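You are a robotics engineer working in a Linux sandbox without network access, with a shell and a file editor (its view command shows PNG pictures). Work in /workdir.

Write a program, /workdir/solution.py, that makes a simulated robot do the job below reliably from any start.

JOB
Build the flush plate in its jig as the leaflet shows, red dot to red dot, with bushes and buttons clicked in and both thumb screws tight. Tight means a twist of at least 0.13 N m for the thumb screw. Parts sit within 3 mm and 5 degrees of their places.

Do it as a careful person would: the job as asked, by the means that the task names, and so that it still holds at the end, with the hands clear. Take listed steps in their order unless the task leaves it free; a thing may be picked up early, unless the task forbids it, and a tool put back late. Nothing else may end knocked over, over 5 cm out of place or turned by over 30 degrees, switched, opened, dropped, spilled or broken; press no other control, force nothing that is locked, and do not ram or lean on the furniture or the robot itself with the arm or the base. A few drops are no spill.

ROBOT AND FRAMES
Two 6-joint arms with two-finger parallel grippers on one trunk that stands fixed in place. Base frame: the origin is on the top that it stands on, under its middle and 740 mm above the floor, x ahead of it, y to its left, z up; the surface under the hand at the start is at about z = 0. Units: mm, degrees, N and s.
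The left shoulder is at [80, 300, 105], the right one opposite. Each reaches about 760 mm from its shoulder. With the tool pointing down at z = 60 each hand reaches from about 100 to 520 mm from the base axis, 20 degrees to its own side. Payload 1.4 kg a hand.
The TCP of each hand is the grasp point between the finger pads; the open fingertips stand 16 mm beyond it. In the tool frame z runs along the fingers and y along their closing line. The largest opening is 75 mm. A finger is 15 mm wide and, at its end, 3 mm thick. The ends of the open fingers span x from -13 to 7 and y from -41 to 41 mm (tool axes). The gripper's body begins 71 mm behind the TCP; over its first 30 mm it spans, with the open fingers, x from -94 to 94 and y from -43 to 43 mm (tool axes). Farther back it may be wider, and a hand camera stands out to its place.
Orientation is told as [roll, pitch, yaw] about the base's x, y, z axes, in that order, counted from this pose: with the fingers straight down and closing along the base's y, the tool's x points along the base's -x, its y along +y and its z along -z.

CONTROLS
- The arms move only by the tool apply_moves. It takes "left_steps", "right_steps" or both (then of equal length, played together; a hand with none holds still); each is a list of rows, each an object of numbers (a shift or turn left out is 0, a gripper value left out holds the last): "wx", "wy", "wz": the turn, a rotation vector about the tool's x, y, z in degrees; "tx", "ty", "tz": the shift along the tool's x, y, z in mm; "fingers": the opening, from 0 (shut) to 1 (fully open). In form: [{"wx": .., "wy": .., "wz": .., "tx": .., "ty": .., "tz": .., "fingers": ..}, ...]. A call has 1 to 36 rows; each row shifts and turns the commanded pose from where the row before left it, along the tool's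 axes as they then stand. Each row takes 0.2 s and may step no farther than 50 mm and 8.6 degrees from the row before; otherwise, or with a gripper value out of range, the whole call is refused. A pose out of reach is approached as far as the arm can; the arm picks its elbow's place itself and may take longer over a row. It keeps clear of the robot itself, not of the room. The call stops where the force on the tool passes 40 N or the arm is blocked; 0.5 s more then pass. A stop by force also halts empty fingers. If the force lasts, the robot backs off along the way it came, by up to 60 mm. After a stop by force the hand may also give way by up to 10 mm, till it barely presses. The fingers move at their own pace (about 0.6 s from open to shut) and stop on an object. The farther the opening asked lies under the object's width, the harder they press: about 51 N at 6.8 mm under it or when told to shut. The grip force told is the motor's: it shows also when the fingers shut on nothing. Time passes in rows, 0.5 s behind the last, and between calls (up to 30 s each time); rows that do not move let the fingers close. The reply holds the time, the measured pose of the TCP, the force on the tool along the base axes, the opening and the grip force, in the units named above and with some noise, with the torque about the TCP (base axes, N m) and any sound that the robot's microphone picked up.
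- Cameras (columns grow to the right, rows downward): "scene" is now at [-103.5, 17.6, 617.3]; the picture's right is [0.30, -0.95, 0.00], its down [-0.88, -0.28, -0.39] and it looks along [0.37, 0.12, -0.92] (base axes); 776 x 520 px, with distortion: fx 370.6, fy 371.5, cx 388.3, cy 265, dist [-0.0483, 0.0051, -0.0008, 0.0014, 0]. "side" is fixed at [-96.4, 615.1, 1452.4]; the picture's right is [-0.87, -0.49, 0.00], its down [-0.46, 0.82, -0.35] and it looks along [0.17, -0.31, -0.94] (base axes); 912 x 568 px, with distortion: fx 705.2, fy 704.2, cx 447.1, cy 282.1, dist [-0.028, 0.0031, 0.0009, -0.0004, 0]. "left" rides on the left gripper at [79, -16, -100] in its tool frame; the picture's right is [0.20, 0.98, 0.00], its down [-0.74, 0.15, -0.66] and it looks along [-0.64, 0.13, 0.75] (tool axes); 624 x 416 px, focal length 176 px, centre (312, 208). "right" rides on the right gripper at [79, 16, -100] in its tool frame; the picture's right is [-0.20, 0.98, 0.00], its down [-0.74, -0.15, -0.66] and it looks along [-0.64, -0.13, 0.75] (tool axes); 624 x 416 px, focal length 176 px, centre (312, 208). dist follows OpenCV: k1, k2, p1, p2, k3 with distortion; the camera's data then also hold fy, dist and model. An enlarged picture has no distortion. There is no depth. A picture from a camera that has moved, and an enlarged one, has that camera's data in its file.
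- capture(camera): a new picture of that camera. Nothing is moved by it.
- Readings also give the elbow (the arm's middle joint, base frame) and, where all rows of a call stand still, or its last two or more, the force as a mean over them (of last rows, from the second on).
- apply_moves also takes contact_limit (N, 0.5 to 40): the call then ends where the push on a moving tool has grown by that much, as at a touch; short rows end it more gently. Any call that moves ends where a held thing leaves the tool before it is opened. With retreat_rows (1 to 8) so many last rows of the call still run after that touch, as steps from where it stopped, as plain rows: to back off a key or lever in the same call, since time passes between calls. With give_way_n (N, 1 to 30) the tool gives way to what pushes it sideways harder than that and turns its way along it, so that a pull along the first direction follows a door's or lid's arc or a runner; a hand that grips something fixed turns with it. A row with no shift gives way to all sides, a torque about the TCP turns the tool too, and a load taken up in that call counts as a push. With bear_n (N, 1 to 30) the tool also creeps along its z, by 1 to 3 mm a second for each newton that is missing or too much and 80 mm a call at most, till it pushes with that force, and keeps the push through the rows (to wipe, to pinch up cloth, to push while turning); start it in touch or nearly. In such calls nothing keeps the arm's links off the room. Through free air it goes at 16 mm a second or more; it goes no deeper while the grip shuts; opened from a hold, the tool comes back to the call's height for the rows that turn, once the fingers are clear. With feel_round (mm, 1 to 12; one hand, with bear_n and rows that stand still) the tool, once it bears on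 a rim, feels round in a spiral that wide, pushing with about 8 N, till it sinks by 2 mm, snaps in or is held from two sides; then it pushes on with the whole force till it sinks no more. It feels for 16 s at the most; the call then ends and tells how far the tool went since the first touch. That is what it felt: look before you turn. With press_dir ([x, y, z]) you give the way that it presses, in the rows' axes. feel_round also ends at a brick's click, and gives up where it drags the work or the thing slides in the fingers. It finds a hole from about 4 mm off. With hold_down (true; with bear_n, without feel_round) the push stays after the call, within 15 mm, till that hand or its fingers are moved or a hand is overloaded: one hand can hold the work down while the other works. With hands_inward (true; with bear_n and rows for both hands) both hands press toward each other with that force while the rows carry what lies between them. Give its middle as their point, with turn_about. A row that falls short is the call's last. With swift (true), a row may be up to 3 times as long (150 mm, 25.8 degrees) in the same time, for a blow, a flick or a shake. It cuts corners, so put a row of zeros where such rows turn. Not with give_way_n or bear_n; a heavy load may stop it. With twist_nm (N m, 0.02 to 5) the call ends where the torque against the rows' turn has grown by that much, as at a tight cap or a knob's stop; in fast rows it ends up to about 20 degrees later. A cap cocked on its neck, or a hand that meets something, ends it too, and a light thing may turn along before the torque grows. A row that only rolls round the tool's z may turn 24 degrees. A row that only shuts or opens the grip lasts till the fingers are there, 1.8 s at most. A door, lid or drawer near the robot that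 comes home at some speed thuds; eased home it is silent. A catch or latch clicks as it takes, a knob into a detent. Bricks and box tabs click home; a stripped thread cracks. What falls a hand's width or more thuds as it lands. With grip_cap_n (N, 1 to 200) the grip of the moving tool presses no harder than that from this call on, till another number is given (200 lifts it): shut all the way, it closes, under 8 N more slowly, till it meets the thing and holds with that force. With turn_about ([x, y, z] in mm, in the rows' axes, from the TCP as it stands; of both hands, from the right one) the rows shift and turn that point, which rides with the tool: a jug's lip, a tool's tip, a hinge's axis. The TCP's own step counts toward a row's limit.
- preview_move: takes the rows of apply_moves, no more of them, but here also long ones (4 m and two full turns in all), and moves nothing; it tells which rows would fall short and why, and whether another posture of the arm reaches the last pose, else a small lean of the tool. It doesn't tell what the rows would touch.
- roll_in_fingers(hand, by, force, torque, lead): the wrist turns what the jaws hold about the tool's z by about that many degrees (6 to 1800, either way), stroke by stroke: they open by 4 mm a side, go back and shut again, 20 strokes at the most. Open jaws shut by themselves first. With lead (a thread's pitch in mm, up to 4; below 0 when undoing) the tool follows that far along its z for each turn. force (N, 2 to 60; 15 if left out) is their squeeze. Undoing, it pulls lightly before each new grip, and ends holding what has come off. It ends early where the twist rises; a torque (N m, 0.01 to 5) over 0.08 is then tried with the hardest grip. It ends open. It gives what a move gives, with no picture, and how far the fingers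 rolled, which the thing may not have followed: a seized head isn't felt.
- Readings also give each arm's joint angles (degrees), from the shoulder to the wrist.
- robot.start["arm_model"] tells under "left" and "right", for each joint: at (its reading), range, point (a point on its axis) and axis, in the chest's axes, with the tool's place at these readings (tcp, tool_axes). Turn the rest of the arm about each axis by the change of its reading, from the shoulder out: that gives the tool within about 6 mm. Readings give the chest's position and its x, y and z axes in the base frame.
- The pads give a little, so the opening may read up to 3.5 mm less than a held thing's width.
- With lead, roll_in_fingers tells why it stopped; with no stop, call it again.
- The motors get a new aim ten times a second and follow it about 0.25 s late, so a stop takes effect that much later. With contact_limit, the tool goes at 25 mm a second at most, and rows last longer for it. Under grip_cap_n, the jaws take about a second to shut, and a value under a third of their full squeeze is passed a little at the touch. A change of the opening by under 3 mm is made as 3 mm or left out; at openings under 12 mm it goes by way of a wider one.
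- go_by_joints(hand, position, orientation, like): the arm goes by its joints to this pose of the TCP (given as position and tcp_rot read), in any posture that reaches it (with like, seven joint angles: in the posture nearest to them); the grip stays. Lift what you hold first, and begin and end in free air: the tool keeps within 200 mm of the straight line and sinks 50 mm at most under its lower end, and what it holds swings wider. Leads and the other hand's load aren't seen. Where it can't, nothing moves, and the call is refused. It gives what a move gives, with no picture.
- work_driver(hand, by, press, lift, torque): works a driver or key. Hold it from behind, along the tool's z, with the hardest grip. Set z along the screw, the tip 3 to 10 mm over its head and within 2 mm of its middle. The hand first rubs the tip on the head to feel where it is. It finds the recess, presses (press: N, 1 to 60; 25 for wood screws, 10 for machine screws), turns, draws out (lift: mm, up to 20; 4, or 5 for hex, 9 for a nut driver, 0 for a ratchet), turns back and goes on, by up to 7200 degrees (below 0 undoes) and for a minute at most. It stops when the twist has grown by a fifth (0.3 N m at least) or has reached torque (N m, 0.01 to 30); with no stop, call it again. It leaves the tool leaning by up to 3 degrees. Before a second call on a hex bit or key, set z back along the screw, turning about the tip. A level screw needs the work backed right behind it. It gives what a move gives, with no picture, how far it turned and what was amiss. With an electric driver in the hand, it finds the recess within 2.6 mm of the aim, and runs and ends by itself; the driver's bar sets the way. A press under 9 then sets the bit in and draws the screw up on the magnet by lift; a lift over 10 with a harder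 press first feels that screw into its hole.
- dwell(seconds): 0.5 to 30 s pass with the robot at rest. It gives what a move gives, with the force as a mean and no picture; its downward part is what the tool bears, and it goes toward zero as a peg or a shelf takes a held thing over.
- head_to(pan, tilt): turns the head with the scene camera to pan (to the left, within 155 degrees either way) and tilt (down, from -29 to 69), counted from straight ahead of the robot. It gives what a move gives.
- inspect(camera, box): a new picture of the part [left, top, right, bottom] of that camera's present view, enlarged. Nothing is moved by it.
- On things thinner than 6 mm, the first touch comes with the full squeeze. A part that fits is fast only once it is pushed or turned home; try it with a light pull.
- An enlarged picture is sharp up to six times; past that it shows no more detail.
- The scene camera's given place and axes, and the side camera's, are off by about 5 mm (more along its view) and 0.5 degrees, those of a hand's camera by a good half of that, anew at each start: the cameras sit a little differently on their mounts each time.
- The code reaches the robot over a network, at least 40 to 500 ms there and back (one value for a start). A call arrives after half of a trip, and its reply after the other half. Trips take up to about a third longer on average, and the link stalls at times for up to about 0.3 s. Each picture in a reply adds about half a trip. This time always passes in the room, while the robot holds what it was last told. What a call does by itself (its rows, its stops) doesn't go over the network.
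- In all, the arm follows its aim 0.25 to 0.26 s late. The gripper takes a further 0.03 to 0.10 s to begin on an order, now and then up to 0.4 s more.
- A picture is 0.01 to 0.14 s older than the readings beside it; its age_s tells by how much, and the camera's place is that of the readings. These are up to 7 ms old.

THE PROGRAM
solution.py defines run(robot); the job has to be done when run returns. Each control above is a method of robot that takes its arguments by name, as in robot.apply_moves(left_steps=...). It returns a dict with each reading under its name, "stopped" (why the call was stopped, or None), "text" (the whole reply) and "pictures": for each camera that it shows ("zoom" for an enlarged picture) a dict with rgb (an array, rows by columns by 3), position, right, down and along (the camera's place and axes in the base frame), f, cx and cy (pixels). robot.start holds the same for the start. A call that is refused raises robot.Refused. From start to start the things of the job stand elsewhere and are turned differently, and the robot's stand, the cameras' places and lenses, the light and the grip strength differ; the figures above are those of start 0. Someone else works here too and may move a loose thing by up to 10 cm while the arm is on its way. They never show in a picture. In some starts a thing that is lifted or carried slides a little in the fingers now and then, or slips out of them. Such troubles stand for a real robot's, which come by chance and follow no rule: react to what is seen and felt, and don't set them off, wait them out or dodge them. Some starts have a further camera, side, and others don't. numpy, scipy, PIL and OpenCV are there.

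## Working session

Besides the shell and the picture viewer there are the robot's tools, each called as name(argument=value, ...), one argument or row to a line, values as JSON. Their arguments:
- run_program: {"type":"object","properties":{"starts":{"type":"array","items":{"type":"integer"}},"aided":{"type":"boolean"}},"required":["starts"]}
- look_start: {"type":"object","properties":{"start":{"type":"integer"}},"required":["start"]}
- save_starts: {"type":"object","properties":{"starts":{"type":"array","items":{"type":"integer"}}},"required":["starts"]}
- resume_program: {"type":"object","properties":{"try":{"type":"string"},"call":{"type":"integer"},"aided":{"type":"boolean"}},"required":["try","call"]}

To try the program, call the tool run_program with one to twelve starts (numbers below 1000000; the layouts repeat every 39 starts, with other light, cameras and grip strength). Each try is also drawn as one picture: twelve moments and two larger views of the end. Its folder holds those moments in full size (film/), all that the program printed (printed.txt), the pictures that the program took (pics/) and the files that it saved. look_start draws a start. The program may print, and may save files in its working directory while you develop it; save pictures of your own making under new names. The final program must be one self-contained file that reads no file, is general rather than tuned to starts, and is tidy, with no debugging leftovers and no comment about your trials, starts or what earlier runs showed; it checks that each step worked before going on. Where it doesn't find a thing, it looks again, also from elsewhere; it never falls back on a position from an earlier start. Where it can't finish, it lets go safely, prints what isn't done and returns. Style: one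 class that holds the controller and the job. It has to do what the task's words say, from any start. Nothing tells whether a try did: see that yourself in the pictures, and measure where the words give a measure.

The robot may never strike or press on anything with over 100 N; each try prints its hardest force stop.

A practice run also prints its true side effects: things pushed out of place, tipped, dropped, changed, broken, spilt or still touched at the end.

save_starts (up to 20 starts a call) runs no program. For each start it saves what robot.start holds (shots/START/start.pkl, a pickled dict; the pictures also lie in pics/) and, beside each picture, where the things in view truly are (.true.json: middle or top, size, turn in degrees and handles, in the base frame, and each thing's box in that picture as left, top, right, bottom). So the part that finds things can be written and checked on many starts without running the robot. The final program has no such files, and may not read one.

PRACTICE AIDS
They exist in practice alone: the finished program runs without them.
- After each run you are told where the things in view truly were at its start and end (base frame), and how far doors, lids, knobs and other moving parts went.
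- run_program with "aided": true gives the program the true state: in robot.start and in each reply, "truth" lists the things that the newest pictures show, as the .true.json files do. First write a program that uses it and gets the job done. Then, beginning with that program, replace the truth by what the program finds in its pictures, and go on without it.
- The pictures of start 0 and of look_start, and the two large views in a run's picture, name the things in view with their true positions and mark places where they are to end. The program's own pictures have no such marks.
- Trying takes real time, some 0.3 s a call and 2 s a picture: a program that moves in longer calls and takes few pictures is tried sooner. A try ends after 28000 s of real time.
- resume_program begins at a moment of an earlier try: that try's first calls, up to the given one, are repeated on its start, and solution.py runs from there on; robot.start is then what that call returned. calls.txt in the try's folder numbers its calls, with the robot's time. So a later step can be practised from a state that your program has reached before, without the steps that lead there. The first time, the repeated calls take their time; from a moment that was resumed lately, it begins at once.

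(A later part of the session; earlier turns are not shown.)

```bash
cd /workdir; cat src/a_head.py src/b_robot.py src/c_parts.py
```

```text
"""Builds the flush plate in its jig with a two-armed robot.

Every part has a solid model. The models are fitted to the edges in the
pictures, and one Kalman filter keeps the poses of the parts together with the
errors of the arms and the cameras. Grasps and paths are planned against a
height map of what has been found. Lengths are in mm, angles in degrees, and a
pose is a 4 x 4 matrix.
"""
from itertools import product
from types import SimpleNamespace

import cv2
import numpy as np
from numpy.linalg import cholesky, inv, norm
from scipy.ndimage import gaussian_filter1d
from scipy.spatial import ConvexHull
from scipy.spatial.transform import Rotation

X, Y, Z = 0, 1, 2


# Poses

def about(axis, degrees):
    """The pose (or poses) turned about one axis."""
    angle = np.radians(np.asarray(degrees, float))
    i, j = (axis + 1) % 3, (axis + 2) % 3
    T = np.tile(np.eye(4), angle.shape + (1, 1))
    T[..., i, i] = T[..., j, j] = np.cos(angle)
    T[..., j, i], T[..., i, j] = np.sin(angle), -np.sin(angle)
    return T


def shift(x=0.0, y=0.0, z=0.0):
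    """The pose (or poses) shifted without a turn."""
    offset = np.stack(np.broadcast_arrays(x, y, z), -1)
    T = np.tile(np.eye(4), offset.shape[:-1] + (1, 1))
    T[..., :3, 3] = offset
    return T


def pose(position, rotation):
    T = shift(*position)
    T[:3, :3] = rotation
    return T


def from_twist(twist):
    """The pose of a twist: a shift followed by a rotation vector."""
    return pose(twist[:3], Rotation.from_rotvec(twist[3:], degrees=True).as_matrix())


def to_twist(T):
    return np.r_[T[:3, 3], Rotation.from_matrix(T[:3, :3]).as_rotvec(degrees=True)]


def adjoint(T):
    """Carries a small twist from the frame T into the frame that T is given in."""
    R = T[:3, :3]
    return np.block([[R, np.radians(np.cross(T[:3, 3], R.T).T)], [np.zeros((3, 3)), R]])


def carry(T, points):
    """The points (n x 3) under the pose or poses T."""
    return np.asarray(points, float) @ np.swapaxes(T[..., :3, :3], -1, -2) + T[..., None, :3, 3]


def from_segment(points, start, end):
    """Distances of points from the line segment between start and end."""
    line = end - start
    share = np.clip(((points - start) * line).sum(-1) / (line * line).sum(-1), 0, 1)
    return norm(points - start - share[..., None] * line, axis=-1)


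# Solid models: unions of convex solids, each given by its corners

def box(x0, x1, y0, y1, z0, z1):
    return np.array(list(product((x0, x1), (y0, y1), (z0, z1))), float)


def lathe(profile, x=0.0, y=0.0, sides=24):
    """A round solid about a vertical axis, from (radius, height) pairs."""
    angle = np.arange(sides) * 2 * np.pi / sides
    ring = np.c_[np.cos(angle), np.sin(angle), 0 * angle] * 2 / (1 + np.cos(np.pi / sides))
    return np.vstack([radius * ring + (x, y, z) for radius, z in profile])


def capsule(start, end, radius):
    corners = np.array([c for c in product((-1, 0, 1), repeat=3) if any(c)])
    ball = radius * corners / norm(corners, axis=1)[:, None]
    return np.vstack([ball + start, ball + end])


def planes_of(solid):
    planes = ConvexHull(solid).equations
    return planes[np.unique(np.round(planes, 3) + 0.0, axis=0, return_index=True)[1]]


def model_of(solids, rings=(), step=4.0):
    """Samples the edges of the solids and of level circles (x, y, z, radius).

    An edge sample holds its point, its direction, the normals of its two
    faces, whether it is sharp, and its weight.
    """
    rows = []
    for solid in solids:
        hull = ConvexHull(solid)
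        for i, k in product(range(len(hull.neighbors)), range(3)):
            j = hull.neighbors[i, k]
            one, other = hull.equations[[i, j], :3]
            if j > i and one @ other < 0.9999:
                a, b = solid[np.delete(hull.simplices[i], k)]
                length = norm(b - a)
                count = max(1, round(length / step))
                tail = np.r_[(b - a) / length, one, other, one @ other < 0.85, min(1, length / step)]
                rows += [np.r_[a + (b - a) * (n + 0.5) / count, tail] for n in range(count)]
    edges = np.array(rows)
    hulls = [planes_of(solid) for solid in solids]
    for hull, (one, other) in product(hulls, ((6, 9), (9, 6))):
        probe = edges[:, :3] + 0.2 * edges[:, one:one + 3] - 0.1 * edges[:, other:other + 3]
        edges = edges[(probe @ hull[:, :3].T + hull[:, 3]).max(1) > 0]
    rows = list(edges)
    for x, y, z, radius in rings:
        for a in np.linspace(0, 2 * np.pi, max(12, round(2 * np.pi * radius / step)), endpoint=False):
            c, s = np.cos(a), np.sin(a)
            rows.append(np.r_[x + radius * c, y + radius * s, z, -s, c, 0, 0, 0, 1, 0, 0, 1, 1, 1])
    corners = np.vstack(solids)
    middle = (corners.min(0) + corners.max(0)) / 2
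    return SimpleNamespace(solids=solids, hulls=hulls, edges=np.array(rows), corners=corners,
                           middle=middle, radius=norm(corners - middle, axis=1).max())


def hidden(points, eye, hulls):
    """Which points lie behind one of the hulls, as seen from the eye."""
    result = np.zeros(len(points), bool)
    for hull in hulls:
        near = points @ hull[:, :3].T + hull[:, 3] + 0.15
        far = hull[:, :3] @ eye + hull[:, 3] + 0.15
        if (far < 0).all():
            continue
        with np.errstate(divide="ignore", invalid="ignore"):
            crossing = near / (near - far)
        enter = np.where((near > 0) & (far <= 0), crossing, 0).max(1)
        leave = np.where((near <= 0) & (far > 0), crossing, 1).min(1)
        result |= (enter < leave) & ~((near > 0) & (far > 0)).any(1)
    return result


# The robot

HANDS = ("left", "right")
OTHER = {"left": "right", "right": "left"}
SIDE = {"left": 1, "right": -1}
BASE = {hand: np.array([60.0, 300.0 * side, 105.0]) for hand, side in SIDE.items()}
DOWN = about(Y, 180)
TOOL = DOWN @ shift(44, 0, 166.2)
# Each joint: its place in the link before it, its axis, and its angle at zero.
JOINTS = (((0, 0, 0), Z, 0), ((20, 0, 0), Y, 0), ((0, 0, 264), Y, -90),
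          ((245, 0, 60), Y, -90), ((0, 0, -74), X, 0), ((0, 0, 0), Z, 0))
LIMITS = np.array([(-146, 146), (-88, 118), (28, 175), (-84, 84), (-86, 86), (-118, 118)], float)
# How far each joint trails its command through friction, and its stiffness in N mm a degree.
DRAG = np.array([0.13, 0.3, 0.25, 0.27, 0.32, 0.3])
STIFFNESS = np.repeat([1400.0, 175.0], 3)
MAST = np.array([(0, 0, 0), (-155, 0, 600)], float)
FULL_OPENING = 75.0
FINGER_TIP = 14.3
# A finger's sections: z, the x of its slanted back, and the y of its two faces.
FINGER = ((FINGER_TIP, -5.1, 0.1, 2.9), (-2.1, -19, 0.1, 5.45), (-13.8, -29.7, 0.9, 7.6),
          (-36.1, -49.5, 2.2, 16.7), (-68, -82, 3.5, 26))
PALM = box(-94, 12, -48, 48, -130, -68)
# Balls (x, y, z, radius) that enclose the open hand, its camera and the wrist.
HAND_BALLS = np.array([(5, 44, -5, 15), (5, -44, -5, 15), (-9, 46, -57, 29), (-9, -46, -57, 29),
                       (-66, 29, -76, 42), (-66, -29, -76, 42), (-10, 0, -95, 46),
                       (82, -17, -116, 26), (-48, 0, -168, 50)], float)


def frames_of(hand, joints):
    """The poses of the six links and of the tool, for one posture or many."""
    T, frames = shift(*BASE[hand]), []
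    for n, (place, axis, zero) in enumerate(JOINTS):
        T = T @ shift(*place) @ about(axis, joints[..., n] + zero)
        frames.append(T)
    return frames + [T @ TOOL]


def joints_for(hand, tool):
    """The elbow-up posture for a tool pose (or poses); NaN where it is too far."""
    wrist = tool @ inv(TOOL)
    x, y, z = np.moveaxis(wrist[..., :3, 3] - BASE[hand], -1, 0)
    swing = np.degrees(np.arctan2(y, x))
    R = about(Z, -swing) @ wrist
    pitch = np.arctan2(R[..., 0, 2], R[..., 2, 2])
    out, up = np.hypot(x, y) - 20 + 74 * np.sin(pitch), z + 74 * np.cos(pitch)
    span = np.hypot(out, up)
    cosine = (264 ** 2 + span ** 2 - 245 ** 2 - 60 ** 2) / (2 * 264 * span)
    lean = np.arctan2(out, up) - np.arccos(np.where(np.abs(cosine) < 1, cosine, np.nan))
    forearm = np.arctan2(264 * np.cos(lean) - up, out - 264 * np.sin(lean)) + np.arctan2(60, 245)
    rest = (lean, forearm - lean + np.pi / 2, pitch - forearm + np.pi / 2,
            -np.arcsin(np.clip(R[..., 1, 2], -1, 1)), np.arctan2(R[..., 1, 0], R[..., 1, 1]))
    return np.stack([swing, *np.degrees(rest)], -1)


def swings_of(frames, T):
    """The twist in the frame T for one degree of each joint, by columns."""
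    return np.array([adjoint(inv(T) @ frame)[:, 3 + axis] for frame, (_, axis, _) in zip(frames, JOINTS)]).T


def finger_lines(side, opening):
    """A finger's corners, by section from the tip back, by back or front edge, by face."""
    return np.array([[[(x, side * (opening / 2 + y), z) for y in (inner, outer)] for x in (back, 6.3)]
                     for z, back, inner, outer in FINGER])


def fingers_of(opening):
    """The solids of both fingers, those at the tips first."""
    return [finger_lines(side, opening)[n:n + 2].reshape(-1, 3) for n in range(4) for side in (1, -1)]


def camera_housing(hand):
    return box(50, 108, -16 * SIDE[hand] - 22, -16 * SIDE[hand] + 22, -135, -85)


def finger_points(opening):
    """Points that cover the outlines of both fingers, closest together at the tips."""
    points = []
    for side, face in product((1, -1), (0, 0.5, 1)):
        lines = finger_lines(side, opening)
        outline = lines[:, :, 0] * (1 - face) + lines[:, :, 1] * face
        points.append(np.linspace(*outline[0], 5))
        for n in range(2 if face == 0.5 else 0, 4):
            points += list(np.linspace(outline[n], outline[n + 1], (7, 5, 7, 8)[n])[1:])
    return np.vstack(points)


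def body_points(hand):
    """Points that cover the edges of the palm and of the camera's housing."""
    return model_of([PALM, camera_housing(hand)], step=14).edges[:, :3]


def balls_of(hand, frames):
    """The centres and radii of balls that enclose the hand, the forearm and the upper arm."""
    shoulder, elbow, wrist = (frame[..., None, :3, 3] for frame in frames[1:4])
    share = np.linspace(0, 1, 5)[:, None]
    centres = (carry(frames[6], HAND_BALLS[:, :3] * (1, SIDE[hand], 1)),
               wrist + share * (elbow - wrist), elbow + share[1:4] * (shoulder - elbow))
    return np.concatenate(centres, -2), np.r_[HAND_BALLS[:, 3], 45, 42, 42, 50, 55, 45, 40, 40]


def arm_solids(hand, joints):
    """Solids that generously cover an arm without its fingers."""
    frames = frames_of(hand, joints)
    shoulder, elbow, wrist, hub = (frame[:3, 3] for frame in frames[1:5])
    foot = BASE[hand] * (1, 1, 0)
    return [box(-38, 38, -103, 103, 0, 4) + foot, lathe([(46, 0), (50, 125)], *foot[:2], 12),
            capsule(shoulder, elbow, 48), capsule(elbow, elbow + 0.25 * (wrist - elbow), 66),
            capsule(elbow, wrist, 52), capsule(wrist, hub, 50),
            carry(frames[6], box(-100, 15, -60, 60, -170, -64)), carry(frames[6], camera_housing(hand))]


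def own_clearance(frames, centres, radii):
    """How far the hand keeps from its own upper arm and both arms' bases, and the whole arm from the mast."""
    n = len(HAND_BALLS)
    beyond = np.array([np.abs(centres[..., :n, :] - (46.5, y, 0)) - (19, 65, 55) for y in (-300, 300)])
    base = norm(np.maximum(beyond, 0), axis=-1).min(0) - 29.5
    upper_arm = from_segment(centres[..., :n, :], *(f[..., None, :3, 3] for f in frames[1:3])) - 36
    foot = from_segment(centres, np.array([0, 0, -20.0]), np.array([0, 0, 41.0])) - 51
    mast = np.minimum(from_segment(centres, *MAST) - 30, foot)
    return np.minimum((np.minimum(base, upper_arm) - radii[:n]).min(-1), (mast - radii).min(-1))


# The parts. In the frame's axes x runs from the large compartment, by the red dot, to the small one.

JIG_TOP, RACK_TOP, FLOOR, PLATE_TOP = 18.0, 30.0, 4.0, 14.0
PEGS = list(product((-14, 40), (-18, 18)))
RACK_PEGS = [(x, 24) for x in (-100, -60, -20, 20)]


def jig_model():
    solids = [box(-160, 160, -80, 80, 0, JIG_TOP)]
    stop = [(out, JIG_TOP + up) for out, up in ((0, 0), (0, 7), (4, 11), (12, 11), (12, 0))]
    for a, b in product((-1, 1), repeat=2):
        solids.append(np.array([(100 * a + d, b * (50.6 + out), z) for d in (-12, 12) for out, z in stop]))
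        solids.append(np.array([(a * (130.6 + out), 30 * b + d, z) for d in (-9, 9) for out, z in stop]))
    return model_of(solids, [(62, 0, JIG_TOP, 9), (-62, 0, JIG_TOP, 9), (-60, -66, JIG_TOP, 5.4)])


def rack_model():
    holes = [(-100 + 40 * n, -24, RACK_TOP, 6.6 if n < 2 else 3.7) for n in range(6)]
    pegs = [lathe([(4.3, RACK_TOP), (4.3, RACK_TOP + 11), (2.2, RACK_TOP + 15)], x, y, 12) for x, y in RACK_PEGS]
    model = model_of([box(-125, 125, -48, 48, 0, RACK_TOP)] + pegs, holes, 3)
    model.edges = model.edges[model.edges[:, Z] <= RACK_TOP]
    return model


def frame_model():
    solids = [box(-130, 130, -50, 50, 0, FLOOR), box(13.5, 20.5, -46, 46, 0, 22)]
    solids += [lathe([(4.3, 0), (4.3, 15), (2.2, 19)], x, y, 16) for x, y in PEGS]
    rings = [(-60, -34, FLOOR, 5)]
    for a in (-1, 1):
        solids += [box(-130, 130, 46 * a, 50 * a, 0, 22), box(126 * a, 130 * a, -46, 46, 0, 22),
                   box(94.6 * a, 98.6 * a, -26, 26, 0, 22), lathe([(8, 0), (8, 22)], 114 * a)]
        rings += [(62 * a, 0, FLOOR, 6.5), (114 * a, 0, 22, 3.2)]
        for b in (-1, 1):
            solids.append(box(78 * a, 92 * a, 7 * b, 12 * b, 0, 25))
            prong = ((3, 25), (3, 30), (5.7, 33), (7, 33), (7, 25))
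            solids += [np.array([(85 * a + c * out, b * y, z) for y in (7, 12) for out, z in prong]) for c in (-1, 1)]
    return model_of(solids, rings, 3)


def plate_model():
    solids = [box(-135, -98, -30, 30, 6, 14), box(12, 22, -30, 30, 6, 14), box(98, 135, -30, 30, 6, 14)]
    for a in (-1, 1):
        solids += [box(-135, 135, 30 * a, 51 * a, 6, 14), box(-135, 135, 51 * a, 55 * a, 0, 14),
                   box(131 * a, 135 * a, -51, 51, 0, 14)]
    return model_of(solids, [(114, 0, 14, 3.7), (-114, 0, 14, 3.7)])


def grasps_of(points, headings, width, tilts, depths, cost=0.0):
    """Tool poses in a part's frame that pinch it at a point, so far above the finger tips.

    The tool closes level, across the heading, and tilts about its closing line.
    """
    grasps = []
    for point, heading, tilt, depth, side in product(points, headings, tilts, depths, (0.5, 3.0)):
        T = shift(*point) @ about(Z, heading) @ DOWN @ about(Y, tilt) @ shift(-side, 0, depth - FINGER_TIP)
        grasps.append(SimpleNamespace(T=T, width=width, cost=cost + 0.2 * (max(depths) - depth) + 0.1 * side))
    return grasps


def pierces(points, model):
    return any(((points @ hull[:, :3].T + hull[:, 3]).max(1) < 0).any() for hull in model.hulls)


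def kind_of(model, colour, rests, grasps=(), spins=1, entry=0, early=0, squeeze=30, support=0.45, merit=0.66,
            hangs=False, dot=None):
    """A kind of part.

    rests: the ways it can lie on a level surface; spins: its symmetry about z;
    entry: how far it goes straight down into its place; early: how far above
    its place it may be let go; squeeze: the grip in N; support: the share of
    its edges that a picture of it shows at least; hangs: whether it can stand
    with its shank in a hole; dot: where its red dot is.
    """
    grasps = [grasp for grasp in grasps if not pierces(carry(grasp.T, finger_points(grasp.width + 1.5)), model)]
    rests = [shift(*-carry(T, [model.middle])[0, :2], -carry(T, model.corners)[:, Z].min()) @ T for T in rests]
    return SimpleNamespace(model=model, colour=colour, rests=rests, spins=about(Z, np.arange(0, 360, 360 / spins)),
                           grasps=np.array([g.T for g in grasps]), widths=np.array([g.width for g in grasps]),
                           costs=np.array([g.cost for g in grasps]), entry=entry, early=early, squeeze=squeeze,
                           support=support, merit=merit, hangs=hangs, dot=dot)


def all_kinds():
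    up, over, lying = np.eye(4), about(Y, 180), about(Y, 90)
    some, any_tilt = np.arange(-45, 46, 7.5), np.arange(-180, 180, 7.5)
    across, along = (0, 180), (90, 270)
    bush = model_of([lathe([(9, 0), (9, 10)]), lathe([(4.6, -8), (6, -5), (6, 0)])], [(0, 0, 8.5, 3.5)], 1.5)
    bush.hulls[0] = planes_of(lathe([(9, 0), (9, 8.5)]))
    rod = model_of([lathe([(7, 0), (7, 9)]), lathe([(1.4, -26), (3, -23), (3, 0)], sides=16)], step=1.5)
    screw = model_of([lathe([(11, 0), (11, 10.4), (10.6, 11.3), (9.8, 12)]),
                      lathe([(1.4, -18), (3, -16), (3, 0)], sides=16)], step=1.5)
    spring = model_of([lathe([(5.8, 0), (6.3, 1.2), (6.3, 29.4)])], [(0, 0, 29.6, 5)], 1.5)
    pins = carry(about(X, 90), lathe([(2.3, -12), (2.3, 12)], sides=16))
    rocker = model_of([box(-33.2, 4.8, -6, 6, -4.5, 4.5), pins], step=1.5)
    kinds = {
        "jig": kind_of(jig_model(), "wood", [up], dot=(-60, -66, JIG_TOP)),
        "rack": kind_of(rack_model(), "wood", [up]),
        "frame": kind_of(frame_model(), "grey", [up],
                         grasps_of([(17, 0, 16)], along, 7, some, (7,))
                         + grasps_of([(-3, -48, 16), (-3, 48, 16)], across, 4, some, (6,), 3),
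                         entry=12, squeeze=60, dot=(-60, -34, FLOOR)),
        "plate": kind_of(plate_model(), "grey", [up],
                         grasps_of([(17, 0, 10)], along, 10, some, (5,))
                         + grasps_of(product((-35, 0, 17), (-42.5, 42.5), (9,)), across, 25, some, (5,), 3),
                         entry=14, squeeze=60),
        "bush": kind_of(bush, "grey", [up, over, lying], grasps_of([(0, 0, 7.5)], (0,), 18, any_tilt, (3, 4)),
                        spins=24, entry=8, squeeze=60, hangs=True),
        "rocker": kind_of(rocker, "orange", [up],
                          grasps_of([(-21, 0, 2.5), (-26, 0, 2.5)], across, 12, some, (2, 3.5, 5))
                          + grasps_of([(-14.2, 0, 2.5)], along, 38, some, (2, 3.5, 5), 2), entry=8, merit=0.55),
        "spring": kind_of(spring, "grey", [up, lying], grasps_of([(0, 0, 26)], (0,), 14, any_tilt, (3.5, 5)),
                          spins=24, entry=15, early=5, squeeze=20, support=0.35),
        "screw": kind_of(screw, "grey", [lying, over],
                         grasps_of([(0, 0, 6)], (0,), 22, any_tilt, (3.5, 5.5))
                         + grasps_of([(0, 0, -9)], (0,), 6, any_tilt, (3.5, 5), 1.5),
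                         spins=24, entry=12, early=4, support=0.35, merit=0.44, hangs=True),
    }
    for colour in ("blue", "green"):
        kinds[colour + " rod"] = kind_of(
            rod, colour, [about(Y, 80), over],
            grasps_of([(0, 0, 4.5)], (0,), 14, any_tilt, (2.5, 3.5, 5))
            + grasps_of([(0, 0, -9)], (0,), 6, any_tilt, (2, 3.5), 1.5),
            spins=24, entry=26, early=12, merit=0.55, hangs=True)
    for size, half in (("large", 54.5), ("small", 37.5)):
        kinds[size + " button"] = kind_of(
            model_of([box(-half, half, -29.5, 29.5, 0, 16)], step=3), "grey", [up],
            grasps_of([(0, 0, 13)], (0,), 59, some, (3, 4.5)), spins=2, entry=7, early=2, squeeze=40)
    return kinds


def rests_of(kind, step, hanging=False):
    """The poses in which a part can stand at the origin, turned in steps of so many degrees."""
    poses = []
    for rest in kind.rests + ([np.eye(4)] if hanging else []):
        period = 360 / len(kind.spins) if abs(rest[Z, Z]) > 0.9 else 360
        poses += list(about(Z, np.arange(0, period if period > 90 else 1, step)) @ rest)
    return poses


def resting(kind, sideways=50.0, turn=30.0):
    """The doubt of a part's pose on a level surface."""
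    tilt = np.degrees(0.4 / kind.model.radius)
    return sideways, sideways, 0.3, tilt, tilt, turn


KINDS = all_kinds()
# Kinds that look alike from afar are told apart together, the big ones first.
LOOKALIKES = (("jig", "rack"), ("frame", "plate", "large button", "small button"), ("bush", "screw", "spring"),
              ("rocker",), ("blue rod",), ("green rod",))
# The leaflet's stages: in each, the parts, what they go into, and their places there.
LEAFLET = ([("frame", "jig", shift(z=JIG_TOP))],
           [("bush", "frame", shift(x, 0, FLOOR)) for x in (-62, 62)],
           [("blue rod", "frame", shift(-62, 0, FLOOR + 10)), ("green rod", "frame", shift(62, 0, FLOOR + 10))],
           [("rocker", "frame", about(Z, turn) @ shift(85, 0, 27.5)) for turn in (180, 0)],
           [("spring", "frame", shift(x, y, FLOOR)) for x, y in PEGS],
           [("plate", "frame", shift(z=16))],
           [("screw", "plate", shift(x, 0, PLATE_TOP + 6)) for x in (-114, 114)],
           [("large button", "plate", shift(-43, 0, 7)), ("small button", "plate", shift(60, 0, 7))])
# The parts that click home: the height of their top, and how far apart the fingers press on it.
CLICKS = {"bush": (10, 8), "large button": (16, 30), "small button": (16, 30)}

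# The maps of the room, seen from above.
CELL = 5
ROOM_X, ROOM_Y = np.arange(-500, 1100, CELL), np.arange(-1300, 1300, CELL)
CORNER = np.array([ROOM_X[0], ROOM_Y[0]])


def read_map(grid, points, cell=1):
    """The values of a map of the room under the points."""
    at = np.rint((points[..., :2] - CORNER) / cell).astype(int)
    return grid[np.clip(at[..., Y], 0, grid.shape[0] - 1), np.clip(at[..., X], 0, grid.shape[1] - 1)]


def disc(diameter):
    return cv2.getStructuringElement(cv2.MORPH_ELLIPSE, (diameter // CELL | 1,) * 2)


SLACK = (0.3, 0.3, 0.35, 0.5, 0.5, 0.5)
PICTURE_NOISE = (0.12, 0.12, 0.12, 0.05, 0.05, 0.05)
IN_HAND = (0.7, 0.3, 0.7, 1.2, 1.5, 1.2)
SLIDE = (0.3, 0.3, 0.3, 0.5, 0.5, 0.5)
SLIP = (3, 0.3, 3, 1, 8, 1)
NUDGE = (2, 2, 0, 0, 0, 0.7)
PLAY = (0.4, 0.4, 0, 0, 0, 0.15)
DETOUR = 2.5
TWIST = 0.16
HOVER = 55
PECKS = ((0, 0), (2, 0), (-2, 0), (0, 1.5), (0, -1.5), (4, 0), (-4, 0), (2.5, 2), (-2.5, -2), (2.5, -2), (-2.5, 2))
FOLDED = np.array([0, -35, 120, 70, 0, 0], float)
```

```bash
cd /workdir; cat src/d_vision.py; sed -n 1,200p src/e_class.py
```

```text
# Pictures

# Typical logarithms of red over green and of blue over green.
COLOURS = dict(table=(-0.3, -0.13), grey=(-0.01, -0.03), wood=(0.17, -0.38), orange=(0.68, -0.78),
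               red=(1.1, 0.0), blue=(-0.55, 0.45), green=(-0.72, -0.52))


def chroma_of(rgb):
    level = np.log(cv2.GaussianBlur(rgb.astype(np.float32), (0, 0), 0.8) + 8)
    return level[..., ::2] - level[..., 1:2]


def colour_cast(rgb):
    """How a camera tints its pictures, judged by the table."""
    off = (chroma_of(rgb) - COLOURS["table"]).reshape(-1, 2)
    cast = np.zeros(2)
    for _ in range(3):
        near = off[norm(off - cast, axis=1) < 0.13]
        cast = np.median(near, axis=0) if len(near) > 2000 else cast
    return cast


def view_of(picture, camera, cast):
    """A picture with its lens, its given pose, its tones for edges and its colour classes."""
    u, _, vt = np.linalg.svd(np.c_[picture["right"], picture["down"], picture["along"]])
    rgb = picture["rgb"]
    mix = np.array([(0.3, 0.45, 0.25), (1.2, -1.2, 0), (0.5, 0.5, -1)], np.float32)
    hues = (np.array(list(COLOURS.values())) + cast).astype(np.float32)
    return SimpleNamespace(
        camera=camera, given=pose(picture["position"], u @ vt), size=np.array(rgb.shape[1::-1]),
        focus=np.array([picture["f"], picture.get("fy", picture["f"])]),
        centre=np.array([picture["cx"], picture["cy"]]) - 0.5, radial=picture.get("dist", (0, 0))[:2],
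        tone=cv2.GaussianBlur(rgb.astype(np.float32), (0, 0), 0.6) @ mix.T,
        classes=(chroma_of(rgb) @ hues.T - (hues * hues).sum(1) / 2).argmax(2))


def coloured(view, colour):
    return view.classes == list(COLOURS).index(colour)


def project(view, points):
    """Pixel coordinates of points in the base frame."""
    local = (points - view.eye[:3, 3]) @ view.eye[:3, :3]
    ray = np.clip(local[..., :2] / np.maximum(local[..., 2:], 1e-3), -20, 20)
    square = np.minimum((ray * ray).sum(-1, keepdims=True), 4)
    return view.centre + view.focus * ray * (1 + view.radial[0] * square + view.radial[1] * square ** 2)


def sample(image, pixels):
    pixels = pixels.astype(np.float32)
    return cv2.remap(np.asarray(image, np.float32), pixels[..., 0], pixels[..., 1], cv2.INTER_LINEAR)


def fill(image, points, value, margin=0):
    """Paints the convex hull of points (in pixels), widened by the margin."""
    outline = cv2.convexHull(np.round(points * 16).astype(np.int32))
    cv2.fillConvexPoly(image, outline, value, cv2.LINE_8, 4)
    if margin:
        cv2.polylines(image, [outline], True, value, round(2 * margin), cv2.LINE_8, 4)


def level_grid(xs, ys, z):
    return np.stack(np.broadcast_arrays(xs[None], ys[:, None], z), -1).astype(float)


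def visible_edges(view, model, T, blockers):
    edges = model.edges
    eye = (inv(T) @ view.eye)[:3, 3]
    one, other = (((eye - edges[:, :3]) * edges[:, n:n + 3]).sum(1) > 0 for n in (6, 9))
    pixels = project(view, carry(T, edges[:, :3]))
    inside = ((pixels > 5) & (pixels < view.size - 6)).all(1)
    edges = edges[((one != other) | (one & (edges[:, 12] > 0))) & inside]
    edges = edges[~hidden(edges[:, :3], eye, model.hulls)]
    return edges[~hidden(carry(T, edges[:, :3]), view.eye[:3, 3], blockers)]


def edge_slopes(view, edges, T):
    """Each edge's pixel, its normal there, and how far a twist of the model moves it."""
    points = carry(T, edges[:, :3])
    pixels = project(view, points)
    along = project(view, points + 0.1 * edges[:, 3:6] @ T[:3, :3].T) - pixels
    across = along[:, ::-1] * (1, -1) / (norm(along, axis=1)[:, None] + 1e-9)
    slope = 100 * ((project(view, points + 0.01 * T[:3, :3].T[:, None]) - pixels) * across).sum(2).T
    return pixels, across, np.c_[slope, np.radians(np.cross(edges[:, :3], slope))]


def edge_peaks(view, pixels, across, span):
    """The strength (0 to 1) and exact offset of the picture's edges along each normal."""
    line = pixels[:, None] + np.arange(-span - 2, span + 3)[:, None] * across[:, None]
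    line = np.clip(line, 1.5, view.size - 2.5)
    strips = [sample(view.tone, line + n * across[:, None, ::-1] * (1, -1)) for n in (-1.5, 0, 1.5)]
    tone = sum(strips) / 3
    aslant = norm(strips[2] - strips[0], axis=2)[:, 1:-1] / 3
    step = np.maximum(norm(tone[:, 2:] - tone[:, :-2], axis=2) / 2 - 0.7 * aslant, 0)
    before, here, after = step[:, :-2], step[:, 1:-1], step[:, 2:]
    peak = (here > before) & (here >= after)
    offset = np.where(peak, (before - after) / np.minimum(2 * (before + after) - 4 * here, -1e-9), 0)
    contrast = (here / (tone[:, 2:-2, 0] + 12)) ** 2
    return peak * contrast / (contrast + 0.025 ** 2), np.arange(-span, span + 1) + offset


def search_edges(view, edges, T, basis, reach):
    """Tries random twists, ever finer, for the one that puts most edges on the picture's."""
    random = np.random.default_rng(0)
    edges = edges[random.permutation(len(edges))[:400]]
    pixels, across, slopes = edge_slopes(view, edges, T)
    slopes = slopes @ basis.T
    bounds = np.eye(6) + (basis / reach) @ (basis / reach).T
    scatter = cholesky(inv(bounds))
    spread = np.sqrt(((slopes @ scatter) ** 2).sum(1).mean())
    span, blur = int(np.clip(3.5 * spread, 6, 110)), max(1.0, spread / 4)
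    strength = edge_peaks(view, pixels, across, span)[0]
    weight = edges[:, 13] / edges[:, 13].sum()
    tries = np.vstack([np.zeros(6), random.normal(size=(1500, 6)) @ scatter.T])
    while True:
        soft = np.minimum(gaussian_filter1d(strength, blur, mode="constant") * blur * 2.5, 1)
        at = np.clip(np.rint(tries @ slopes.T).astype(int) + span, 0, 2 * span)
        score = soft[np.arange(len(edges)), at] @ weight - 0.004 * (tries @ bounds * tries).sum(1)
        best = tries[np.argsort(-score)[:12]]
        if blur <= 1:
            return best[0]
        scatter = cholesky(inv(slopes.T @ slopes * 6 / len(slopes) / blur ** 2 + 4 * bounds))
        tries = np.vstack([best, np.repeat(best, 50, 0) + random.normal(size=(600, 6)) @ scatter.T])
        blur = max(1.0, blur * 0.75)


def fit_edges(view, model, start, doubt, blockers, reach):
    """Fits a model to a picture, from a pose whose twist has the covariance doubt.

    The twist found (x) and its covariance are in units of the rows of basis;
    support is the share of the visible edges that the picture bears out.
    """
    basis = cholesky(doubt).T
    fit = SimpleNamespace(T=start, basis=basis, x=np.zeros(6), covariance=np.eye(6), support=0.0, seen=0.0)
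    edges = visible_edges(view, model, start, blockers)
    if len(edges) < 12:
        return fit
    swivel = min(np.degrees(reach / model.radius), 12)
    x = search_edges(view, edges, start, basis, np.repeat([reach, swivel], 3))
    edges = visible_edges(view, model, start @ from_twist(x @ basis), blockers)
    if len(edges) < 12:
        return fit
    for width in (3.0, 2.0, 1.4, 1.0):
        pixels, across, slopes = edge_slopes(view, edges, start @ from_twist(x @ basis))
        slopes = slopes @ basis.T
        strength, offsets = edge_peaks(view, pixels, across, 7)
        change = np.zeros(6)
        for _ in range(4):
            likely = strength * np.exp(-0.5 * ((offsets - (slopes @ change)[:, None]) / width) ** 2)
            miss = offsets[np.arange(len(edges)), likely.argmax(1)]
            weight = likely.max(1) * edges[:, 13]
            gain = slopes.T * weight * min(1, 60 / len(edges)) / (0.6 * width) ** 2
            information = gain @ slopes + np.eye(6)
            change = np.linalg.solve(information, gain @ miss - x)
        x = x + change
    fit.T, fit.x, fit.covariance = start @ from_twist(x @ basis), x, inv(information)
    fit.support = weight.sum() / edges[:, 13].sum()
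    fit.seen = edges[:, 13].sum() / visible_edges(view, model, fit.T, ())[:, 13].sum()
    return fit


def match_outline(view, evidence, model, rests, around, reach):
    """Slides the model's outline over the evidence (+1 for, -1 against), seen from above.

    Each rest is a pose at the origin; the best few are given, shifted to where
    they fit, with their scores (1 at most).
    """
    cell = max(0.7, model.radius / 36)
    half, slide = int(1.7 * model.radius / cell) + 6, int(reach / cell) + 1
    steps = np.arange(-half - slide, half + slide + 1) * cell
    patch = sample(evidence, project(view, level_grid(around[0] + steps, around[1] + steps, around[2])))
    ray = view.eye[:3, 3] - around
    rim = cv2.getStructuringElement(cv2.MORPH_ELLIPSE, (9, 9))
    found = []
    for rest in rests:
        inside = np.zeros((2 * half + 1,) * 2, np.uint8)
        for solid in model.solids:
            corners = carry(rest, solid)
            fill(inside, (corners[:, :2] - np.outer(corners[:, 2] - around[2], ray[:2] / ray[2])) / cell + half, 1)
        outside = cv2.dilate(inside, rim) - inside
        template = (inside / inside.sum() - outside / outside.sum()) / 2
        _, score, _, at = cv2.minMaxLoc(cv2.matchTemplate(patch, template.astype(np.float32), cv2.TM_CCORR))
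        found.append((score, shift(*(around[:2] + (np.array(at) - slide) * cell)) @ rest))
    found.sort(key=lambda entry: -entry[0])
    attitudes = {round(T[Z, Z]): (score, T) for score, T in found[:2:-1]}
    return [(score, T) for score, T in found[:3] + list(attitudes.values()) if score > max(0.2, found[0][0] - 0.15)]


class Builder:
    """The controller and the job. Whatever goes wrong in a step raises RuntimeError, and is tried again."""

    def __init__(self, robot):
        self.robot, self.reply = robot, robot.start
        names = ["jig", "rack"] + [name for stage in LEAFLET for name, _, _ in stage]
        self.things = [SimpleNamespace(name=name, kind=KINDS[name], T=None, hand=None, base=None, built=False,
                                       block=n, width=0.0, tried={hand: [] for hand in HANDS})
                       for n, name in enumerate(names)]
        self.jig, self.rack, self.frame, self.plate = map(self.first, ("jig", "rack", "frame", "plate"))
        self.stages = [[SimpleNamespace(name=name, base=self.first(base), place=place, thing=None, fast=False)
                        for name, base, place in stage] for stage in LEAFLET]
        self.surveyed, self.reviewed = False, True
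        # The filter has six numbers for each thing, for each camera's mount, for each arm's
        # lasting joint offsets and for the slack in its joints.
        doubts = {thing.block: (0,) * 6 for thing in self.things}
        doubts["guess"] = (0,) * 6
        doubts["mount", "scene"] = (4, 4, 6, 0.5, 0.5, 0.5)
        for hand in HANDS:
            doubts["mount", hand] = (2.5, 2.5, 2.5, 0.25, 0.25, 0.25)
            doubts["offset", hand] = (1.8, 1.5, 1.5, 2.2, 2.2, 3.0)
            doubts["slack", hand] = SLACK
        self.blocks = {key: slice(6 * n, 6 * n + 6) for n, key in enumerate(doubts)}
        self.P = np.diag(np.concatenate(list(doubts.values())) ** 2)
        self.offset = {hand: np.zeros(6) for hand in HANDS}
        self.slack = {hand: np.zeros(6) for hand in HANDS}
        self.lead = {hand: np.zeros(6) for hand in HANDS}
        self.mount = {camera: np.eye(4) for camera in (*HANDS, "scene")}
        self.casts = {camera: colour_cast(robot.start["pictures"][camera]["rgb"]) for camera in self.mount}
        self.lenses = {camera: view_of(robot.start["pictures"][camera], camera, self.casts[camera])
                       for camera in self.mount}
        self.brackets = {hand: inv(self.reading(hand)) @ self.lenses[hand].given for hand in HANDS}
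        self.last_seen_at = {hand: self.joints(hand) for hand in HANDS}
        self.rest = dict(self.last_seen_at)
        self.calibrated, self.clicked = set(), False
        self.bodies = {hand: body_points(hand) for hand in HANDS}
        self.green = np.zeros((len(ROOM_Y), len(ROOM_X)), bool)
        self.not_green = self.green.copy()
        self.searched = np.zeros(self.green.shape, np.float32)
        self.table = self.room = self.heights = None
        self.random = np.random.default_rng(1)

    # Where the robot and the things are

    def reading(self, hand):
        roll, pitch, yaw = self.reply[hand + "_tcp_rot"]
        return shift(*self.reply[hand + "_position"]) @ about(Z, yaw) @ about(Y, pitch) @ about(X, roll) @ DOWN

    def error(self, hand):
        return self.offset[hand] + self.slack[hand]

    def joints(self, hand):
        return joints_for(hand, self.reading(hand)) + self.error(hand)

    def tool(self, hand):
        return frames_of(hand, self.joints(hand))[6]

    def opening(self, hand):
        return self.reply[hand + "_grip_width"]

    def where(self, thing):
        return self.tool(thing.hand) @ thing.T if thing.hand else thing.T

    def middle(self, thing):
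        return carry(self.where(thing), [thing.kind.model.middle])[0]

    def first(self, name):
        return next(thing for thing in self.things if thing.name == name)

    def known(self):
        return [thing for thing in self.things if thing.T is not None]

    def missing(self, name):
        return [thing for thing in self.things if thing.name == name and thing.T is None]

    def held(self, hand):
        return next((thing for thing in self.things if thing.hand == hand), None)

    def eye(self, view):
        if view.camera == "scene":
            return view.given @ self.mount["scene"]
        return self.tool(view.camera) @ self.brackets[view.camera] @ self.mount[view.camera]

    def assume(self, thing, T, doubt, hand=None, base=None):
        """Starts a thing's estimate afresh, in the frame of the hand that holds it or the base that bears it."""
        thing.T, thing.hand, thing.base = base.T @ T if base else T, hand, base
        block, back = self.blocks[thing.block], np.kron(np.eye(2), T[:3, :3].T)
        tie = np.zeros((6, len(self.P)))
        if base:
            tie[:, self.blocks[base.block]] = adjoint(inv(T))
        self.P[block] = tie @ self.P
        self.P[:, block] = self.P @ tie.T
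        self.P[block, block] += back @ np.diag(np.square(doubt)) @ back.T

    def loosen(self, thing, doubt):
        """Allows for a thing having shifted, together with what it bears."""
        spread, back = np.zeros((len(self.P), 6)), np.kron(np.eye(2), thing.T[:3, :3].T)
        for other in self.known():
            if other is thing or other.base is thing:
                spread[self.blocks[other.block]] = adjoint(inv(other.T) @ thing.T) @ back * doubt
        self.P = self.P + spread @ spread.T

    # Looking and listening

    def hear(self, reply):
        self.clicked |= "snap" in reply.get("heard", "")
        return reply

    def look(self, camera, centre=None, radius=0.0):
        """Takes a picture: the whole view, or a ball about the centre enlarged."""
        if centre is None:
            picture = self.hear(self.robot.capture(camera=camera))["pictures"][camera]
        else:
            lens = self.lenses[camera]
            lens.eye = self.eye(lens)
            pixels = np.clip(project(lens, capsule(centre, centre, radius)), 0, lens.size)
            share = np.clip((np.ptp(pixels, axis=0) / lens.size).max(), 1 / 6, 1)
            corner = np.clip((pixels.min(0) + pixels.max(0) - share * lens.size) / 2, 0, (1 - share) * lens.size)
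            part = np.r_[corner, corner + share * lens.size].round().tolist()
            picture = self.hear(self.robot.inspect(camera=camera, box=part))["pictures"]["zoom"]
        view = view_of(picture, camera, self.casts[camera])
        if centre is None:
            self.lenses[camera] = view
        for hand in HANDS:
            self.forget_slack(hand)
        view.eye = self.eye(view)
        return view

    def forget_slack(self, hand):
        """The farther an arm has moved since its last picture, the less is known of its slack."""
        joints, block = self.joints(hand), self.blocks["slack", hand]
        kept = 0.97 * np.exp(-np.abs(joints - self.last_seen_at[hand]).max() / 25)
        self.last_seen_at[hand] = joints
        self.slack[hand] = kept * self.slack[hand]
        self.P[block] *= kept
        self.P[:, block] *= kept
        self.P[block, block] += (1 - kept ** 2) * np.diag(np.square(SLACK))

    def robot_solids(self, camera):
        solids = [capsule(MAST[0], 0.8 * MAST[1], 36), lathe([(56, 0), (56, 35)], sides=12)]
        for hand in HANDS:
            arm, fingers = arm_solids(hand, self.joints(hand)), fingers_of(self.opening(hand))
            if hand != camera:
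                fingers = [np.vstack([capsule(p, p, 10) for p in np.vstack(fingers[n::2])]) for n in (0, 1)]
            solids += [carry(self.tool(hand), solid) for solid in fingers]
            solids += arm[:3] if hand == camera else arm
        return solids

    def blockers(self, view, thing, T):
        """The hulls that may hide a part of the thing, if it is at T."""
        centre, reach = carry(T, [thing.kind.model.middle])[0], thing.kind.model.radius

        def in_line(corners):
            middle = corners.mean(0)
            return from_segment(middle, view.eye[:3, 3], centre) < reach + norm(corners - middle, axis=1).max()

        hulls = [planes_of(solid) - (0, 0, 0, 0.8) for solid in self.robot_solids(view.camera) if in_line(solid)]
        for other in self.known():
            if other is not thing:
                place, model = self.where(other), other.kind.model
                hulls += [hull @ inv(place) + (0, 0, 0, 0.4) for solid, hull in zip(model.solids, model.hulls)
                          if in_line(carry(place, solid))]
        return hulls

    def covered(self, view, above, skip=None):
        """The pixels that show the robot, or a known thing that stands higher than above."""
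        solids = self.robot_solids(view.camera)
        for thing in self.known():
            if thing is not skip:
                solids += [s for s in (carry(self.where(thing), s) for s in thing.kind.model.solids)
                           if s[:, Z].max() > above]
        mask = np.zeros(view.size[::-1], np.uint8)
        for solid in solids:
            if ((solid - view.eye[:3, 3]) @ view.eye[:3, Z]).max() > 0:
                fill(mask, project(view, solid), 1, 2)
        return mask > 0

    def match(self, view, thing, reach=5.0):
        """Fits a thing to a picture within what the filter allows, and changes nothing."""
        view.eye, T = self.eye(view), self.where(thing)
        H = np.zeros((6, len(self.P)))
        H[:, self.blocks[thing.block]] = np.eye(6)
        H[:, self.blocks["mount", view.camera]] = -adjoint(inv(T) @ view.eye)
        for hand in HANDS:
            swings = swings_of(frames_of(hand, self.joints(hand)), T) * ((hand == thing.hand) - (hand == view.camera))
            H[:, self.blocks["offset", hand]] = H[:, self.blocks["slack", hand]] = swings
        noise = np.square(PICTURE_NOISE) * (norm(T[:3, 3] - view.eye[:3, 3]) / 150) ** np.repeat((2, 0), 3)
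        fit = fit_edges(view, thing.kind.model, T, H @ self.P @ H.T + np.diag(noise),
                        self.blockers(view, thing, T), reach)
        fit.gain = self.P @ H.T @ inv(fit.basis)
        return fit

    def learn(self, fit):
        change = fit.gain @ fit.x
        self.P = self.P - fit.gain @ (np.eye(6) - fit.covariance) @ fit.gain.T
        for thing in self.known():
            thing.T = thing.T @ from_twist(change[self.blocks[thing.block]])
        for camera in self.mount:
            self.mount[camera] = self.mount[camera] @ from_twist(change[self.blocks["mount", camera]])
        for hand in HANDS:
```

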